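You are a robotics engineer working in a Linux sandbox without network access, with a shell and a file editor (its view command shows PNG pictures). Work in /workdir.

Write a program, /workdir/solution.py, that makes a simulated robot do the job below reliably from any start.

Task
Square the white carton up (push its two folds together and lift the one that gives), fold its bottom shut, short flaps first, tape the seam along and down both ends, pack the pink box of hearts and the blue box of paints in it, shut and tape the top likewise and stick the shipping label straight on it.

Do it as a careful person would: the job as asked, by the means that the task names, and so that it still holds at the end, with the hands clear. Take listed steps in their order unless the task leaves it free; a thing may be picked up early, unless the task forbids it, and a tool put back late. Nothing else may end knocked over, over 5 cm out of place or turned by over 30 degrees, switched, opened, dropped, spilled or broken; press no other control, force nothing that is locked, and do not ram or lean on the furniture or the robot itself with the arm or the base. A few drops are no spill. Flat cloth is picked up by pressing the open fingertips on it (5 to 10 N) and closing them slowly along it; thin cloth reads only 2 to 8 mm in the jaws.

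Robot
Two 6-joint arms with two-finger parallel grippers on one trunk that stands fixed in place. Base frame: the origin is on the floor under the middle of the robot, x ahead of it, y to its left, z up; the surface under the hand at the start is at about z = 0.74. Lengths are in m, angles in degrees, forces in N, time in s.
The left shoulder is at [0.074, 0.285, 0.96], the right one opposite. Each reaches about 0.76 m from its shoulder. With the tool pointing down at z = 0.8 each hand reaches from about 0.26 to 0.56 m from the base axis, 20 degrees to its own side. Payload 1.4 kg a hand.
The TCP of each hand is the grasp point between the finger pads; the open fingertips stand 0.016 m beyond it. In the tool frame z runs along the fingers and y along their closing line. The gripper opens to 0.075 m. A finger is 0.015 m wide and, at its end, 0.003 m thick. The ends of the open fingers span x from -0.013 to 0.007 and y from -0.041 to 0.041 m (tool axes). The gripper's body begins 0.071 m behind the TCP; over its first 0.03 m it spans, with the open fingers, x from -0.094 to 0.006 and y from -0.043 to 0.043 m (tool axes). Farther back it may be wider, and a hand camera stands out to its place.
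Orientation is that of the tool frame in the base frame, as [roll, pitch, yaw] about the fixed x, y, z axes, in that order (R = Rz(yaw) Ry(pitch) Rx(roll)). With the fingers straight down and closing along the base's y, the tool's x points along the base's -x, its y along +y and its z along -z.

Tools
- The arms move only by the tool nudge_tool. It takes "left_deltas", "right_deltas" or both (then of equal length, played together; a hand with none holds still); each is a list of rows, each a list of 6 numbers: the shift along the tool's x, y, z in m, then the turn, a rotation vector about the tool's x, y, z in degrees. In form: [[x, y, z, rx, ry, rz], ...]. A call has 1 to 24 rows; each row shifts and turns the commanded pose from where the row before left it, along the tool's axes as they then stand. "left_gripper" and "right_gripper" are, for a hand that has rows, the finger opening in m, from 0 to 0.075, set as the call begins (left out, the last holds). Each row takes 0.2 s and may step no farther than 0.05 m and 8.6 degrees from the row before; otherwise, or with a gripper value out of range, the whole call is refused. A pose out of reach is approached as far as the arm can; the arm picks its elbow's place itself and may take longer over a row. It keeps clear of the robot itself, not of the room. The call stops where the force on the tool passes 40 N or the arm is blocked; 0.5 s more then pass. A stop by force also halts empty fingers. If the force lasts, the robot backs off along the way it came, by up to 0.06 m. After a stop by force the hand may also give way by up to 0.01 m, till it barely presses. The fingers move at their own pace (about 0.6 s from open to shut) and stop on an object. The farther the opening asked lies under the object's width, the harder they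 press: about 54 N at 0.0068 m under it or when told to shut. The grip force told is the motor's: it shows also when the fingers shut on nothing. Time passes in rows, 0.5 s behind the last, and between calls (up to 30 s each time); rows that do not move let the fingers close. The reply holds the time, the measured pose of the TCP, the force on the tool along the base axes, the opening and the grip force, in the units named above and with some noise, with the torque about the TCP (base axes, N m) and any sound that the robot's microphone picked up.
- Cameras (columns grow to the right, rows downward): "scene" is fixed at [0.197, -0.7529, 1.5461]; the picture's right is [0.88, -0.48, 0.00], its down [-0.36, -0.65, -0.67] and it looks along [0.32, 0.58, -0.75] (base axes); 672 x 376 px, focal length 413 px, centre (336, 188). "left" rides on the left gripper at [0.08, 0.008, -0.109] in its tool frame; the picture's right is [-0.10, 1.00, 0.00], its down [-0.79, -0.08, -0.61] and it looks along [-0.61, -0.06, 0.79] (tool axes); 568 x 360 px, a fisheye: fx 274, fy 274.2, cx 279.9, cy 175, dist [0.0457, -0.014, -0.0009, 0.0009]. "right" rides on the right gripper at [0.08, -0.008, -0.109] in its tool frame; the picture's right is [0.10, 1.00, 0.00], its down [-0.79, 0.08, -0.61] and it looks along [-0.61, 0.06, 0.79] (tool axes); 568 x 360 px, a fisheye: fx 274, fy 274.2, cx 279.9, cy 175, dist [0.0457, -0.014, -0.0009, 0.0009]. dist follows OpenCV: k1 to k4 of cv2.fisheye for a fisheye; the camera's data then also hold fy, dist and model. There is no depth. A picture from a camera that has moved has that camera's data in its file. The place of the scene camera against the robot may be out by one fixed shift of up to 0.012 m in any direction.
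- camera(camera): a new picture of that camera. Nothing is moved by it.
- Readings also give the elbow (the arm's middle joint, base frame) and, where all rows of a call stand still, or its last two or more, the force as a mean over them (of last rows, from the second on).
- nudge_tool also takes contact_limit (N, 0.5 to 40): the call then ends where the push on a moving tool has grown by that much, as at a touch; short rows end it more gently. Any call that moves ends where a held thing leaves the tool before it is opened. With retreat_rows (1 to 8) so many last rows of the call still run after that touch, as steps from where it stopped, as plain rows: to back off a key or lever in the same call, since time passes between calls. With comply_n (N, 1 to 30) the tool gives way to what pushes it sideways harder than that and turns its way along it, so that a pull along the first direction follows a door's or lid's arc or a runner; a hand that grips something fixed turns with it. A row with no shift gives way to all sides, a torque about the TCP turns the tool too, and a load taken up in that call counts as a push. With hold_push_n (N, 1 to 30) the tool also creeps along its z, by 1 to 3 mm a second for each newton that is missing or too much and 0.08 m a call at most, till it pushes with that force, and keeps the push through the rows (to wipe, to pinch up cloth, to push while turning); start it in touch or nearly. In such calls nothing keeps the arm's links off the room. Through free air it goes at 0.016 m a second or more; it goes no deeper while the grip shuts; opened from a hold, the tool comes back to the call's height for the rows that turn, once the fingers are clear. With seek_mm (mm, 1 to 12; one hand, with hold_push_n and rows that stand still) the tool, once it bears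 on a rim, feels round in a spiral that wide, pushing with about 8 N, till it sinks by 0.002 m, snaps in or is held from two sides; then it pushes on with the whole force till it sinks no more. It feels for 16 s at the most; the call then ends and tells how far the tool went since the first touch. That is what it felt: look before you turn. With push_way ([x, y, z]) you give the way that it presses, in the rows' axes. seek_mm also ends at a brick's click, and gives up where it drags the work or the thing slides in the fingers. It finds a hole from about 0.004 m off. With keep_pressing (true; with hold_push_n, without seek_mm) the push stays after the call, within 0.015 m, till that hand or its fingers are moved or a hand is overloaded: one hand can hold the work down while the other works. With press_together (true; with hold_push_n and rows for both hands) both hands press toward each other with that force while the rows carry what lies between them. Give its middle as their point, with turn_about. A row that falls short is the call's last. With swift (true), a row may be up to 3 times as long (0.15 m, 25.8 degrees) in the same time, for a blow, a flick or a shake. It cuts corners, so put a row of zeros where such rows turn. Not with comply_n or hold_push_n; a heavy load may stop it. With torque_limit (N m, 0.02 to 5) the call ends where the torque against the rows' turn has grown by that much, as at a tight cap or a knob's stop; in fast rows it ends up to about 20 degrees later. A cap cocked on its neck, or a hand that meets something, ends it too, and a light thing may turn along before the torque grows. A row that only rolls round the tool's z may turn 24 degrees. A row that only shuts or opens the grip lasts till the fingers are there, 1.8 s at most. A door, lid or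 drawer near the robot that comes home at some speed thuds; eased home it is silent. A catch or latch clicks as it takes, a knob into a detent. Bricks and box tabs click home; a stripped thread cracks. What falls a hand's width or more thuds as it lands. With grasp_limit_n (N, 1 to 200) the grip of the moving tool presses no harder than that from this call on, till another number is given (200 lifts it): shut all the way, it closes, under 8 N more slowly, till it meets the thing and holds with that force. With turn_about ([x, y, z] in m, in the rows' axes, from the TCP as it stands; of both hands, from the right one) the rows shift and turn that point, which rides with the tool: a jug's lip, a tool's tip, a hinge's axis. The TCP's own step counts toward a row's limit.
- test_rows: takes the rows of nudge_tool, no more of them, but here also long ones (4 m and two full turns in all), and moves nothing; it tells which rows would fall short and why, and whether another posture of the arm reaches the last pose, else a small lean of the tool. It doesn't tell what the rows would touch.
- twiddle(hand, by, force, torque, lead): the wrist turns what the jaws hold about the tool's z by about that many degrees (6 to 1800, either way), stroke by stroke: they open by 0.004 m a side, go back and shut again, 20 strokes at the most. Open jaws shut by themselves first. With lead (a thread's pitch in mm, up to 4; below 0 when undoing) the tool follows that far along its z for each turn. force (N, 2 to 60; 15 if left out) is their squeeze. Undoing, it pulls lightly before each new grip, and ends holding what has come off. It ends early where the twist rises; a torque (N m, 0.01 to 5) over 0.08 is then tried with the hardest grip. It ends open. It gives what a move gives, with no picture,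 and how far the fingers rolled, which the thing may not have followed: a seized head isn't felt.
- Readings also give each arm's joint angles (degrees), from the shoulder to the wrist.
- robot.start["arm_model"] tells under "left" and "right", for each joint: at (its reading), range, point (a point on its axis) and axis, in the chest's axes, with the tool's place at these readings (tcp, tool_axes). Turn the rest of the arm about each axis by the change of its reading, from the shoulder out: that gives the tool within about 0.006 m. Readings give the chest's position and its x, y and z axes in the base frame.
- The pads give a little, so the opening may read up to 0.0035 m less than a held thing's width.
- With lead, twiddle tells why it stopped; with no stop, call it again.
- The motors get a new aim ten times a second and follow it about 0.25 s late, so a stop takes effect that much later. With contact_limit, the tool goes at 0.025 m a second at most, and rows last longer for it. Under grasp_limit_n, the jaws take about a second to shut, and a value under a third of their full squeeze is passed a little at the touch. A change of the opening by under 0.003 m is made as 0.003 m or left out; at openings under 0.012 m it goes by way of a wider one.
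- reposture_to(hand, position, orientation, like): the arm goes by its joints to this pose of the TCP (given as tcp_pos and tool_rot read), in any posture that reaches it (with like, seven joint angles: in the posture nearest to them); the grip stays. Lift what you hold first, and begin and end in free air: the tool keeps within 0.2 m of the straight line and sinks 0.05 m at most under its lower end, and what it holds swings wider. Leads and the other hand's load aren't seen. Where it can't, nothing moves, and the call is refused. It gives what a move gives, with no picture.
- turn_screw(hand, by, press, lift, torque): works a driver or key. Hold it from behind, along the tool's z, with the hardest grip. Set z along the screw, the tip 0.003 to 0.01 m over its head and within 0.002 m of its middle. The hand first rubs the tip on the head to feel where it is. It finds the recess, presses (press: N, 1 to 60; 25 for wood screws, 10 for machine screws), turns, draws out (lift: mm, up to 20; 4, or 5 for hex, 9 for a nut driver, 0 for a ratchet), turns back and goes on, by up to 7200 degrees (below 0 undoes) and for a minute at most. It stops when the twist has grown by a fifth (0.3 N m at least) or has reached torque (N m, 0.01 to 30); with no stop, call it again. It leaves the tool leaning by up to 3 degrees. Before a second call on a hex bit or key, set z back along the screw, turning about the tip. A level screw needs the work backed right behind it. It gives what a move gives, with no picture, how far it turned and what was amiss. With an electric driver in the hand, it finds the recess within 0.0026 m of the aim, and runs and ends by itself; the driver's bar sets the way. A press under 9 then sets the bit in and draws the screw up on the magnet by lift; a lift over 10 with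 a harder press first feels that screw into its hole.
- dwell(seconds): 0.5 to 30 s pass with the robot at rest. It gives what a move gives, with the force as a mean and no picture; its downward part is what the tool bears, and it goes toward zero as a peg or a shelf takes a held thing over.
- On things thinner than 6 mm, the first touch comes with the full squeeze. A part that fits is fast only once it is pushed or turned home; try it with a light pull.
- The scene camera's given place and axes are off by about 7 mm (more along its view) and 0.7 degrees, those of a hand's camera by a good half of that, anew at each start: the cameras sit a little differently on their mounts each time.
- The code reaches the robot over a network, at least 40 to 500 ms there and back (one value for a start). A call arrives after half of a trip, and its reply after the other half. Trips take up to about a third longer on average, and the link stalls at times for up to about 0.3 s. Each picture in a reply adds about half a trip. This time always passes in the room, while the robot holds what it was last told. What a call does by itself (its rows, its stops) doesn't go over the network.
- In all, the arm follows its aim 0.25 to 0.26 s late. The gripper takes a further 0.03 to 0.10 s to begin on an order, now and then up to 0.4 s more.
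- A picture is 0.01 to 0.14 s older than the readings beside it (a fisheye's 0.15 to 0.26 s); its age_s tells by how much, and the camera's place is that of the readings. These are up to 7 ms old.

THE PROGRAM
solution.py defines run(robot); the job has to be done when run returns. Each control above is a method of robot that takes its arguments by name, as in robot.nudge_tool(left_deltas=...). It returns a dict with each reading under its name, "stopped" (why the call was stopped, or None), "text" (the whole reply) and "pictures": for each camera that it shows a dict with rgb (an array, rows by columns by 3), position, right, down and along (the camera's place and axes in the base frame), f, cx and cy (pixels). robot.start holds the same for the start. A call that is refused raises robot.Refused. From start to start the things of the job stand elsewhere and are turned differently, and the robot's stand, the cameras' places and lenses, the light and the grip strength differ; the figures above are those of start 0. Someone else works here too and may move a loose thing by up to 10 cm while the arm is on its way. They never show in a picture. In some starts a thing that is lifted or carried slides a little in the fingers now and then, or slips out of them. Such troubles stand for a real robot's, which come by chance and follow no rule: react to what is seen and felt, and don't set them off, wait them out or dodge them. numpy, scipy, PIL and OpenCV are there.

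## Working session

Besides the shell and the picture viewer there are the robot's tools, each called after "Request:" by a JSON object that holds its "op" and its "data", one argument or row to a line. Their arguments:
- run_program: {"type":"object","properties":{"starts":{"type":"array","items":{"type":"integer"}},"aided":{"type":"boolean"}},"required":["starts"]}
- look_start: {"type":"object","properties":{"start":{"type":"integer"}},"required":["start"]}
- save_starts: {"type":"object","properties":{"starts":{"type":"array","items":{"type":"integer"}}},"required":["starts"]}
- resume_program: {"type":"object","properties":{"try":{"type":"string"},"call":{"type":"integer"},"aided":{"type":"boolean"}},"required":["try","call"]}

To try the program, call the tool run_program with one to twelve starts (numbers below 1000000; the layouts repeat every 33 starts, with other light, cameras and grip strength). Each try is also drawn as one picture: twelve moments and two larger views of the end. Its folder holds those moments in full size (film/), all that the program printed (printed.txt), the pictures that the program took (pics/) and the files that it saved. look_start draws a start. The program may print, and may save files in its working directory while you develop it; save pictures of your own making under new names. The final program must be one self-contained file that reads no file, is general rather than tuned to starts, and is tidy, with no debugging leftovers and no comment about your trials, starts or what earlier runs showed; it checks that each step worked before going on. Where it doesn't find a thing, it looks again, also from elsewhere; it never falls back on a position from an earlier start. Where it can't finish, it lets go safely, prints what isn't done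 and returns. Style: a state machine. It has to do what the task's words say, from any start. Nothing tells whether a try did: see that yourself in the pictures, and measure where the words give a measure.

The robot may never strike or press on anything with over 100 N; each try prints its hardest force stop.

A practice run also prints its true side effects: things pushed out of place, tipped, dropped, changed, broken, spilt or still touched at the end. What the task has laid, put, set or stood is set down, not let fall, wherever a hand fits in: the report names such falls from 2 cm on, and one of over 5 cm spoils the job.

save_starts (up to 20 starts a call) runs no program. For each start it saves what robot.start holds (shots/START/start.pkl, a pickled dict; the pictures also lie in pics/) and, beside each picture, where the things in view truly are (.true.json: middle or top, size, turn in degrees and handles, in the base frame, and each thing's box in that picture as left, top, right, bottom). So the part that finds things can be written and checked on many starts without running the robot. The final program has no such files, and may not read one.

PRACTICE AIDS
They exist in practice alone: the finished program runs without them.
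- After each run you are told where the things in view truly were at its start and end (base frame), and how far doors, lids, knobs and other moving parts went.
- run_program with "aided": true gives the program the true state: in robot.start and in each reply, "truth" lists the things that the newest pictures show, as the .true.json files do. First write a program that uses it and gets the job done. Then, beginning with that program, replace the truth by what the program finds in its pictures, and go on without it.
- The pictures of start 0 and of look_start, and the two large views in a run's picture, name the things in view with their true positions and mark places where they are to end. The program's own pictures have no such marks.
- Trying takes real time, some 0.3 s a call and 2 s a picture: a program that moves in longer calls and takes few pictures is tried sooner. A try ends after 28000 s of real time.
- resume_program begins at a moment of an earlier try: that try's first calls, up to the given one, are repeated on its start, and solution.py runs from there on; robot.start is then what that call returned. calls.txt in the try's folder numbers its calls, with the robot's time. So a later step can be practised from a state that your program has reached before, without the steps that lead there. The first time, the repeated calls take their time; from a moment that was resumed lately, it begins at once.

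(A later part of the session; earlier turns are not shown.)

```bash
cd /workdir && ls && wc -l src/*.py && ./lg 180 230 093_start47 | grep -v "fit " | cut -c1-260
```

```text
__pycache__
a1.txt
a2.txt
body.py
build.sh
cam.py
ctl.py
dev.py
dry.py
dryrun.py
e1.py
e2.py
ed.py
exp.py
fitbox.py
found.pkl
fr.pkl
freeba.py
geo.py
kin.py
lay.py
lg
lib.py
lp
lt
mem.txt
mkposes.py
mkposes2.py
mont.py
offl.py
ov.py
pics
plan.py
poses.pkl
pr
prog.py
reach.py
rs
runs
shots
show.py
sm
solution.py
src
start0
steps.py
t1.py
t10.py
t11.py
t12.py
t13.py
t14.py
t15.py
t16.py
t17.py
t18.py
t19.py
t2.py
t20.py
t21.py
t22.py
t23.py
t24.py
t25.py
t26.py
t27.py
t28.py
t29.py
t3.py
t30.py
t31.py
t32.py
t33.py
t4.py
t5.py
t6.py
t7.py
t8.py
t9.py
v
x1.py
x2.py
   246 src/a_geometry.py
   462 src/b_arms.py
   216 src/c_vision.py
   180 src/d_fitting.py
   181 src/e_things.py
    86 src/f_carton.py
   215 src/g_scene.py
   256 src/h_carrying.py
   254 src/i_opening.py
   251 src/j_closing.py
   130 src/k_label.py
   279 src/z_job.py
  2756 total
== #180 0s fold_long_flaps
#181 long_flaps:2177 r e[-1 -1 -2] 1d F[0 1 0] R4 g50 BW=93 Bb=-2 Lb=58 Rb=64 |365 -74 861 y-88 t90
#182 long_flaps:2177 l e[-1 -2 -3] 1d F[0 1 1] R3 g50 BW=93 Bb=-2 Lb=58 Rb=64 |365 -74 861 y-88 t90
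#183 long_flaps:2178 l e[0 -1 3] 1d F[1 0 1] R2 g50 r e[-1 0 -1] 0d F[0 0 0] R1 g50 BW=93 Bb=-2 Lb=58 Rb=64 |365 -74 861 y-88 t90
#184 long_flaps:2179 l e[0 1 -5] 1d F[0 0 1] R2 g50 r e[1 -3 -2] 0d F[0 2 -1] R2 g50 BW=93 Bb=-2 Lb=58 Rb=64 |365 -74 861 y-88 t90
#185 long_flaps:2180 l e[1 -1 2] 1d F[0 0 -3] R4 g50 r e[-4 1 -1] 1d F[1 2 -5] R7 g50 BW=93 Lb=106 Rb=109 |366 -74 861 y-88 t90
#186 long_flaps:2181 l e[1 1 -1] 1d F[0 0 -6] R7 g50 L47/3 r e[-2 1 -2] 1d F[1 2 -10] R12 g49 BW=93 Lb=112 Rb=108 Bt=2 |367 -74 861 y-88 t90
#187 long_flaps:2182 l e[1 -1 0] 1d F[0 1 -7] R9 g23 r e[1 0 -1] 0d F[0 1 -9] R8 g22 BW=90 Fb=6 Lb=112 Rb=109 Bt=2 |368 -75 861 y-90 t90
#188 long_flaps:2184 l e[2 -1 0] 2d F[0 1 -7] R11 g23 L56/5 r e[0 1 -1] 1d F[1 1 -10] R11 g22 BW=90 Bb=13 Fb=10 Lb=109 Rb=108 |366 -75 861 y-90 t90
#189 long_flaps:2184 l e[4 1 3] 2d F[-1 1 -8] R8 g22 L64/7 r e[3 2 -1] 2d F[0 0 -9] R10 g23 BW=91 Bb=29 Fb=25 Lb=103 Rb=106 |367 -75 861 y-88 t90
#190 long_flaps:2184 l e[0 4 3] 1d F[1 -2 -9] R9 g22 L66/7 r e[0 3 0] 1d F[0 -2 -8] R10 g22 BW=92 Bb=38 Fb=36 Lb=102 Rb=102 |365 -76 861 y-85 t90
#191 long_flaps:2184 l e[-1 3 4] 0d F[1 -2 -9] R9 g22 L70/7 r e[2 4 0] 1d F[0 -3 -7] R9 g22 L40/7 BW=92 Bb=53 Fb=50 Lb=100 Rb=100 |366 -76 861 y-85 t90
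#192 long_flaps:2184 l e[1 2 7] 1d F[0 -1 -7] R9 g15 L78/7 r e[1 5 2] 2d F[-1 -4 -7] R8 g17 BW=91 Bb=57 Fb=54 Lb=97 Rb=99 |366 -76 861 y-86 t90
#193 long_flaps:2187 l e[4 3 1] 1d F[-1 0 -4] R5 g30 r e[-3 2 0] 2d F[0 1 -7] R6 g30 BW=90 Bb=27 Fb=26 Lb=103 Rb=102 |366 -78 861 y-86 t90
#194 long_flaps:2188 l e[6 0 4] 2d F[-1 0 0] R1 g72 r e[-3 -1 2] 1d F[1 1 -2] R2 g72 BW=93 Bb=27 Fb=26 Lb=94 Rb=94 |370 -89 861 y-75 t90
#195 long_flaps:2189 l e[-1 -2 -1] 0d F[0 1 1] R2 g72 r e[-1 0 0] 1d F[0 0 -1] R2 g72 BW=93 Bb=27 Fb=26 Lb=88 Rb=88 |370 -89 861 y-75 t90
== #198 332s close_carton
== #198 332s place_carton
#199 tumble:2060 r e[-1 0 -3] 1d F[1 0 0] R1 g0 BW=93 Bb=27 Fb=26 Lb=88 Rb=88 |370 -89 861 y-75 t90
#201 tumble:2060 l e[-2 0 -3] 1d F[0 0 1] R3 g0 BW=93 Bb=27 Fb=26 Lb=88 Rb=88 |370 -89 861 y-75 t90
#202 tumble:2061 l e[-1 1 -2] 1d F[0 0 1] R3 g0 r e[0 -1 1] 0d F[1 1 -1] R5 g0 BW=93 Bb=27 Fb=26 Lb=88 Rb=88 |370 -89 861 y-75 t90
#203 tumble:2061 l e[-1 0 -1] 1d F[0 0 1] R1 g0 r e[-2 -1 -4] 1d F[0 1 0] R5 g0 BW=93 Bb=27 Fb=26 Lb=88 Rb=88 |370 -89 861 y-75 t90
#204 tumble:2063 l e[1 2 2] 1d F[1 -4 0] R6 g0 r e[-1 1 -2] 1d F[0 3 0] R8 g0 BW=93 Bb=27 Fb=26 Lb=88 Rb=88 |373 -90 861 y-74 t90
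#205 tumble:2063 l e[3 0 2] 1d F[1 -7 1] R8 g0 r e[4 0 3] 2d F[-1 7 0] R9 g0 BW=93 Bb=27 Fb=26 Lb=88 Rb=88 |377 -93 864 y-73 t90
#206 tumble:2068 l e[1 0 1] 0d F[2 -7 1] R7 g0 r e[-1 0 -4] 1d F[-2 7 1] R10 g0 BW=93 Bb=27 Fb=26 Lb=88 Rb=88 |373 -92 875 y-74 t91
#207 tumble:2070 l e[2 -1 2] 2d F[0 -6 1] R7 g0 r e[-2 0 -3] 0d F[1 8 1] R9 g0 BW=93 Bb=27 Fb=26 Lb=88 Rb=88 |374 -67 878 y-85 t93
#208 tumble:2072 l e[0 -1 1] 1d F[1 -7 1] R6 g0 r e[-1 -1 0] 0d F[1 9 1] R6 g0 BW=93 Bb=27 Fb=26 Lb=88 Rb=88 |374 -68 879 y-84 t94
#209 tumble:2072 l e[1 -1 10] 2d F[1 -7 0] R9 g0 r e[-2 0 4] 0d F[1 9 1] R9 g0 BW=93 Bb=27 Fb=25 Lb=88 Rb=88 Bt=2 |375 -67 861 y-85 t90
#210 tumble:2073 l e[-2 0 -3] 0d F[0 0 1] R2 g0 r e[0 -1 1] 0d F[2 1 0] R3 g0 BW=93 Bb=27 Fb=25 Lb=88 Rb=88 Bt=2 |375 -67 861 y-85 t90
#211 tumble:2074 l e[-2 -2 -2] 0d F[0 1 1] R2 g0 r e[0 0 -3] 0d F[0 0 0] R3 g0 BW=93 Bb=27 Fb=25 Lb=88 Rb=88 Bt=2 |375 -67 861 y-85 t90
#212 hover:2139 r e[0 -1 -3] 0d F[0 0 1] R3 g60 BW=93 Bb=27 Fb=25 Lb=88 Rb=88 Bt=2 |375 -67 861 y-85 t90
#213 hover:2139 l e[0 1 -4] 1d F[0 0 1] R5 g60 BW=93 Bb=27 Fb=25 Lb=88 Rb=88 Bt=2 |375 -67 861 y-85 t90
== #216 376s close_carton
== #216 376s press_long_flaps
#217 press_long_flaps:2208 r e[0 0 1] 0d F[0 0 0] R5 g0 BW=93 Bb=27 Fb=25 Lb=88 Rb=88 Bt=2 |375 -67 861 y-85 t90
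#218 press_long_flaps:2208 l e[1 -1 -4] 1d F[0 1 1] R5 g0 BW=93 Bb=27 Fb=25 Lb=88 Rb=88 Bt=2 |375 -67 861 y-85 t90
#219 press_long_flaps:2209 l e[-2 0 -7] 1d F[0 1 2] R1 g0 r e[0 -1 -4] 0d F[0 0 0] R5 g0 BW=93 Bb=27 Fb=25 Lb=88 Rb=88 |374 -67 861 y-85 t90
#220 press_long_flaps:2211 l e[-9 2 -4] 2d F[3 1 -1] R7 g0 r e[4 -1 -2] 0d F[-3 0 -3] R8 g0 G48/39/46/33 BW=93 Bb=41 Fb=38 Lb=88 Rb=88 |373 -67 861 y-85 t90
#221 press_long_flaps:2211 l e[-13 -7 1] 3d F[5 3 -2] R7 g0 L41/5 r e[7 4 2] 3d F[-4 -1 -3] R9 g0 BW=93 Bb=55 Fb=50 Lb=89 Rb=89 |373 -67 861 y-85 t90
#222 press_long_flaps:2211 l e[-3 -10 11] 3d F[3 3 -6] R9 g0 L56/6 r e[-6 1 -4] 2d F[-1 -1 -5] R8 g0 BW=92 Bb=82 Fb=57 Lb=89 Rb=89 Bt=8 Ft=-2 |386 -60 861 y-88 t90
#223 press_long_flaps:2211 l e[-4 -19 25] 6d F[3 3 -9] R13 g0 L79/7 r e[-2 9 12] 2d F[1 -2 -6] R9 g0 BW=92 Bb=80 Fb=57 Lb=89 Rb=89 Bt=8 Ft=-2 |388 -60 861 y-88 t90
!! SETBACK Setback the long flaps do not go down [('press_long_flaps',2591),('press_long_flaps',2213)]
```

```bash
cd /workdir && cat src/j_closing.py
```

```text
# ---------------------------------------------------------------- folding and taping

class Folding:
    """Folds the upper flaps in. The walls give more easily than the flaps, so a hand always steadies them."""

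    def __init__(self, scene):
        self.scene, self.rig = scene, scene.rig
        self.left, self.right = self.rig.left, self.rig.right

    @staticmethod
    def pad(R, way, gap):
        """The tip of the finger whose pad faces along a way."""
        return TIP - np.sign(way @ R[:, 1]) * gap / 2 * Y

    def push_flap(self, arm, hinge, way, R):
        """Folds a short flap with a finger's pad, while the other hand bears against the push."""
        at, other = self.pad(R, way, 0.06), self.rig.other(arm)
        hold = other.aim

        def both(angle):
            push = 4.5 * min(1, 0.3 + angle / 30) * (cos(angle) * way - sin(angle) * Z)
            return {arm.name: Aim(hinge + 0.05 * (sin(angle) * way + cos(angle) * Z), R, at, push),
                    other.name: hold.pushing(hold.force - 3 * np.clip(min(angle / 15, 1.2 * cos(angle)), 0, 1) * way)}

        self.rig.move(**{arm.name: Aim(hinge - 0.02 * way + 0.052 * Z, R, at)}, jaws={arm.name: 0.06})
        for angles in np.array_split(np.linspace(0, 112, 13), 3):
            self.rig.move(**in_step(*map(both, angles)), gain=0.3)
        end = arm.here(at)
        self.rig.move(**{arm.name: [end.by(0.02 * Z), replace(end, p=at_height(end.p, hinge[2] + 0.06))],
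                         other.name: hold}, free=True)

    @staticmethod
    def end_hinges(carton):
        """The hinges of the short flaps, each with the way the hand is turned there."""
        forward = tool(carton.state[2] + 90, 20)
        return [(carton.at(side * (HALF_LENGTH - CARD / 2), 0, -0.004), R)
                for side, R in ((-1, turn(carton.v, -22) @ forward), (1, forward @ turn(Y, -8)))]

    def hover(self, carton):
        (left_hinge, left_R), (right_hinge, right_R) = self.end_hinges(carton)
        self.rig.travel(Aim(left_hinge + 0.095 * Z - 0.02 * carton.u, left_R, self.pad(left_R, carton.u, 0.06)),
                        Aim(right_hinge + 0.095 * Z, right_R), jaws=dict.fromkeys(SIDES, 0.06))

    def short_flaps(self, carton):
        rig, u = self.rig, carton.u
        (left_hinge, left_R), (right_hinge, right_R) = self.end_hinges(carton)
        pinch = Aim(right_hinge + 0.035 * Z, right_R)
        self.hover(carton)
        rig.move(right=pinch, times=2)
        rig.grip(right=0)
        rig.move(right=pinch.pushing(-3 * Z), gain=0)
        self.push_flap(self.left, left_hinge, u, left_R)
        stop = Aim(left_hinge - 0.004 * u - 0.015 * Z, left_R)
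        rig.move(left=[stop.by(0.065 * Z - 0.036 * u), stop.by(-0.021 * u)], jaws={'left': 0}, free=True)
        rig.move(left=stop)
        rig.move(right=pinch.by(0.01 * Z), gain=0, jaws={'right': 0.06}, still=4)
        self.push_flap(self.right, right_hinge, -u, right_R)
        rig.move([stop.by(0.005 * Z - 0.026 * u), stop.by(0.075 * Z - 0.046 * u)], pinch.by(0.055 * Z + 0.04 * u),
                 free=True)

    @staticmethod
    def straddle(carton, name, roll, gap, inset=0.014, up=0.0, press=0.0):
        """Jaws round the end of a long flap, the inner finger on the short flap. Rolling them folds the long one."""
        side, tilt = SIDES[name], 68
        roll = max(roll, 15) if name == 'right' else roll
        level = tool(azimuth(side * carton.u) + 0.15 * roll * (name == 'left'), tilt)
        at = vec(0.007, -np.sign(side * carton.v @ level[:, 1]) * gap / 2, 0.016 - 0.035 / sin(tilt))
        return Aim(carton.at(-side * LENGTH / 2, side * (0.071 - inset), up - 0.002 + 0.008 * sin(roll)),
                   level @ turn(Z, roll), at, -press * Z, Z if press > 3 else None)

    def long_flaps(self, carton):
        """Folds both long flaps so far that they hold the short ones down when they have sprung back."""
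        rig = self.rig

        def both(*arguments, **options):
            return [self.straddle(carton, name, *arguments, **options) for name in SIDES]

        above = both(0, 0.05, 0.025, 0.045)
        rig.travel(*(aim.back(0.02).by(0.055 * Z) for aim in above), jaws=dict.fromkeys(SIDES, 0.05))
        rig.move(*(aim.back(0.02).by(0.045 * Z) for aim in above))
        rig.move(*above)
        rig.move(*both(0, 0.05, 0.025, press=3), gain=0.3)
        rig.move(*both(0, 0.05, 0.025, press=7), gain=0.5)
        rig.move(*both(0, 0.022, press=7), jaws=dict.fromkeys(SIDES, 0.022), gain=0.5)
        for roll, gap, press in ((20, 0.022, 8), (40, 0.022, 8), (58, 0.022, 8), (76, 0.022, 8), (76, 0.013, 8)):
            rig.move(*both(roll, gap, press=press), gain=0.4, jaws=dict.fromkeys(SIDES, gap))
        for arm in rig.arms.values():
            arm.trim = np.zeros(6)
        rig.move(*both(45, 0.03, press=4), jaws=dict.fromkeys(SIDES, 0.03), gain=0.3)
        rig.move(*both(25, 0.072, 0.05, 0.005), jaws=dict.fromkeys(SIDES, 0.072), gain=0.3)
        rig.move(*(aim.back(0.025).by(0.08 * Z) for aim in both(20, 0.072, 0.055, 0.02)), free=True)

    @staticmethod
    def behind_flap(carton, name, angle, out=0.0):
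        """Shut fingertips on the outside of a long flap that stands at an angle."""
        side = SIDES[name]
        way = side * carton.v
        outward = sin(angle) * Z - cos(angle) * way
        hinge = carton.at(-side * 0.03 * (max(angle, 40) - 30) / 60, -side * WIDTH / 2)
        return Aim(hinge + 0.052 * (sin(angle) * way + cos(angle) * Z) + (0.005 + out) * outward,
                   tool(azimuth(side * carton.u), 52), force=-(out == 0) * min(angle / 12, 6) * outward)

    def press_long_flaps(self, carton):
        """Each hand pushes a long flap right down, against the push of the other, so that both stay nearly shut."""
        rig, start = self.rig, min(carton.flaps[2:].min(), 40)

        def both(angle, out=0.0):
            return {name: self.behind_flap(carton, name, angle, out) for name in SIDES}

        rig.travel(**{name: aim.by(0.035 * Z) for name, aim in both(start, 0.016).items()}, jaws=dict.fromkeys(SIDES, 0))
        rig.move(**both(start, 0.012))
        for angles in np.array_split(np.linspace(start, 92, 12), 4):
            rig.move(**in_step(*map(both, angles)), gain=0.3, step=0.015)
        if max(arm.point()[2] for arm in rig.arms.values()) > carton.rim[2] + 0.02:
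            raise Setback('the long flaps do not go down')
        rig.move(**in_step(both(70, 0.006), both(45, 0.012), both(45, 0.05)), free=True)


ROLLER_RADIUS, TAPE_DOWN = 0.013, 0.054
ROLLER_AT_WALL = HALF_LENGTH + ROLLER_RADIUS
LEAST_TAPE = vec(0.034, 0.18, 0.034)
LEFT_ASIDE = (0.34, 0.45, 0.98, 25, 40, 0)


class Taping:
    """Runs the gun's roller up the right wall, along the seam and down the left wall of the shut carton.

    The arms cross at the left wall. A choice says how: the slant of the grip, the gun's last pitch,
    and the place (along, across) and turn (bearing, tilt, roll) of the left fingertips that hold the carton down.
    """

    def __init__(self, scene, choice):
        self.rig, self.carton = scene.rig, scene.carton
        self.left, self.right = self.rig.left, self.rig.right
        self.slant, self.pitch = choice[:2]
        self.hold = Aim(self.carton.at(*choice[2:4], 0.003), tool(self.carton.state[2] + choice[4], *choice[5:]))
        self.grip = gun_grasp(ZERO, self.slant, True).R

    @classmethod
    def planned(cls, scene):
        choice, _ = refine(lambda trial: -cls(scene, trial).leeway(), vec(0, 82, 0.02, -0.03, 30, 26, -60),
                           vec(-12, 76, -0.02, -0.045, -10, 10, -90), vec(18, 85, 0.05, 0.01, 80, 31, 0), scene.rig.random)
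        return cls(scene, choice)

    def leeway(self):
        """How well the joints keep in their range and the arms clear of all else; 1 is enough."""
        left, right, wall = self.left, self.right, ROLLER_AT_WALL
        alone = [self.roller(*pose) for pose in ((wall + 0.02, -0.06, -15), (0.06, 0.015, -12), (-0.06, 0.015, 40),
                                                 (-0.14, -0.05, 26))]
        crossed = [self.roller(-0.1, 0.012, self.pitch, (-1, -6)), self.roller(-wall - 0.004, -0.016, self.pitch),
                   self.roller(0.008 - wall, -TAPE_DOWN, self.pitch, (5, -1.5))]
        rights, lefts = ([arm.angles(aim) for aim in aims] for arm, aims in ((right, crossed), (left, [self.hold])))
        rights += [right.motor_angles(q, aim) + right.offset for q, aim in zip(rights, crossed)]
        lefts += [left.motor_angles(lefts[0], self.hold.pushing(-13 * Z)) + left.offset]
        taper = right.as_read(np.array(rights), 0.022)
        gun = np.array([placed(GRIPS['gun'].load.spheres, aim.tcp, aim.R @ self.grip.T) for aim in crossed])
        terms = vec(right.margin(*alone, *crossed) / 4, left.margin(self.hold) / 4,
                    (sphere_gap(left.as_read(np.array(lefts), 0)[:, None], taper).min() + 0.004) / 0.012,
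                    sphere_gap(left.spheres(lefts[0], 0), gun).min() / 0.012,
                    (self.rig.room(taper, ['carton', 'gun']).min() + 0.022) / 0.012,
                    (self.rig.room(gun, ['carton', 'gun']).min() + 0.005) / 0.008)
        return -np.log(np.exp(-2 * terms).sum()) / 2

    def roller(self, along, up, pitch, push=(0, 0), soft=None):
        """The roller's middle by the carton's rim. The gun points down, pitched toward the right."""
        u = self.carton.u
        gun = frame(-self.carton.v, sin(pitch) * u - cos(pitch) * Z)
        return Aim(self.carton.at(along, 0, up), gun @ self.grip, GUN_ROLLER @ self.grip, push[0] * u + push[1] * Z, soft)

    def roll(self, *arguments, gain=0.5, **options):
        """Moves the roller slowly; tells where it has got to, along the seam and above the rim."""
        self.rig.move(right=self.roller(*arguments, **options), gain=gain, step=0.008, angle=4)
        return np.array([self.carton.u, Z]) @ (self.right.point(self.right.aim.at) - self.carton.rim)

    def hold_flaps(self):
        """The left fingertips straddle both long flaps and press them shut."""
        rig, carton = self.rig, self.carton

        def hold(up, press=0.0):
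            return Aim(carton.at(-0.024, 0, up), tool(carton.state[2], 45), force=-press * Z)

        rig.travel(left=hold(0.09), jaws={'left': OPEN})
        rig.move(left=hold(0.066), times=2)
        rig.move(left=hold(0.03, 3), gain=0.2)
        for up, press, gap in ((0.02, 6, 0.06), (0.008, 9, 0.044)):
            rig.move(left=hold(up, press), jaws={'left': gap}, gain=0)
        rig.move(left=hold(0.005).pushing(-14 * Z, Z), gain=0, times=2)
        if self.left.point()[2] > carton.rim[2] + 0.02:
            raise Setback('the long flaps do not go down')

    def up_right_wall(self):
        """The roller is already rising as it meets the wall, since rolling back would cut the tape."""
        u, wall = self.carton.u, ROLLER_AT_WALL
        self.rig.travel(right=self.roller(wall + 0.055, -0.04, -15))
        for out, below in ((0.025, 0.014), (0.02, 0.012), (0.012, 0.006)):
            self.roll(wall + out, -TAPE_DOWN - below, -15)
        self.roll(wall, -TAPE_DOWN + 0.004, -15, (-5, 0), gain=0.2)
        for up in (-0.032, -0.014):
            along, _ = self.roll(wall, up, -15, (-5, 0), u, gain=0.3)
        self.roll(along, -0.008, -15, (-1.5, 0), gain=0.3)
        if not any(self.roll(along, 0.018, -15, (0, 1), gain=0.7)[1] > 0.014 for _ in range(4)):
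            raise Setback('the roller does not get over the rim')
        self.roll(along - 0.02, 0.018, -15, (-1, 0))
        self.roll(along - 0.025, 0.015, -15, (0, -10), gain=0.3)
        self.roll(0.06, 0.015, -12, (-1.5, -10), Z)

    def along_seam(self):
        here = self.left.here()
        self.rig.move(left=[here.by(0.02 * Z), here.by(0.04 * Z - 0.15 * self.carton.u)], free=True)
        self.rig.travel(left=pose_aim(LEFT_ASIDE), jaws={'left': 0})
        for along, pitch in ((0.03, -5), (-0.005, 5), (-0.035, 20), (-0.06, 40), (-0.078, 60), (-0.086, self.pitch)):
            self.roll(along, 0.015, pitch, (-1.5, -10 if pitch < 50 else -7), Z)

    def down_left_wall(self):
        rig, hold, pitch, wall, u = self.rig, self.hold, self.pitch, ROLLER_AT_WALL, self.carton.u
        rig.travel(left=hold.by(0.03 * Z))
        rig.move(left=hold.by(0.012 * Z))
        rig.move(left=hold.pushing(-5 * Z), gain=0)
        rig.move(left=self.left.here().pushing(-2 * u - 13 * Z), gain=0)
        top = (self.right.point(self.right.aim.at) - self.carton.rim)[2]
        for goal in np.arange(-0.094, -0.14, -0.006):
            along, up = self.roll(goal, top, pitch, (-1, -5), gain=0)
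            if up < top - 0.005:
                break
        if not any(self.roll(min(along, -wall), -0.016, pitch, (0, -0.5), gain=0.4)[1] < -0.009 for _ in range(4)):
            raise Setback('the roller does not get over the rim')
        for goal, push in ((-0.022, 3), (-0.028, 5), (-0.04, 5), (-0.05, 5), (-TAPE_DOWN, 5)):
            along, up = self.roll(-wall, goal, pitch, (push, -1.5), u, gain=0.3)
            if up > goal + 0.02:
                raise Setback('the roller does not get down the wall')
        self.roll(along, up, pitch, (0, -1), gain=0)
        rig.move(left=hold.by(0.03 * Z), free=True)
        rig.travel(left=pose_aim(LEFT_ASIDE))
        return along

    def cut(self, along):
        """Pitches the blade against the tape, then takes the gun away."""
        self.rig.heard = ''
        self.rig.move(right=[self.roller(along - 0.004, -TAPE_DOWN, pitch) for pitch in (60, 45, 30)], free=True)
        for out, up in ((0.02, -0.05), (0.02, 0.06), (0.05, 0.11)):
            if up < 0.1 or 'snap' not in self.rig.heard:
                self.rig.move(right=self.roller(along - out, up, 26), free=True)
        if 'snap' not in self.rig.heard:
            raise Setback('the tape is not cut')

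    def lay(self):
        self.up_right_wall()
        self.along_seam()
        self.cut(self.down_left_wall())
```

```bash
cd /workdir && ls runs | tail -5 && ls runs/093_start47 runs/093_start47/film
```

```text
092_start44
092_start45
092_start46
092_start47
093_start47
runs/093_start47:
calls.txt
film
film.png
job_180.pkl
job_198.pkl
job_216.pkl
job_223.pkl
log.txt
pics
printed.txt
solution.py
views.pkl

runs/093_start47/film:
00_0s.png
01_30s.png
02_63s.png
03_90s.png
04_109s.png
05_141s.png
06_167s.png
07_213s.png
08_250s.png
09_311s.png
10_350s.png
11_397s.png
```

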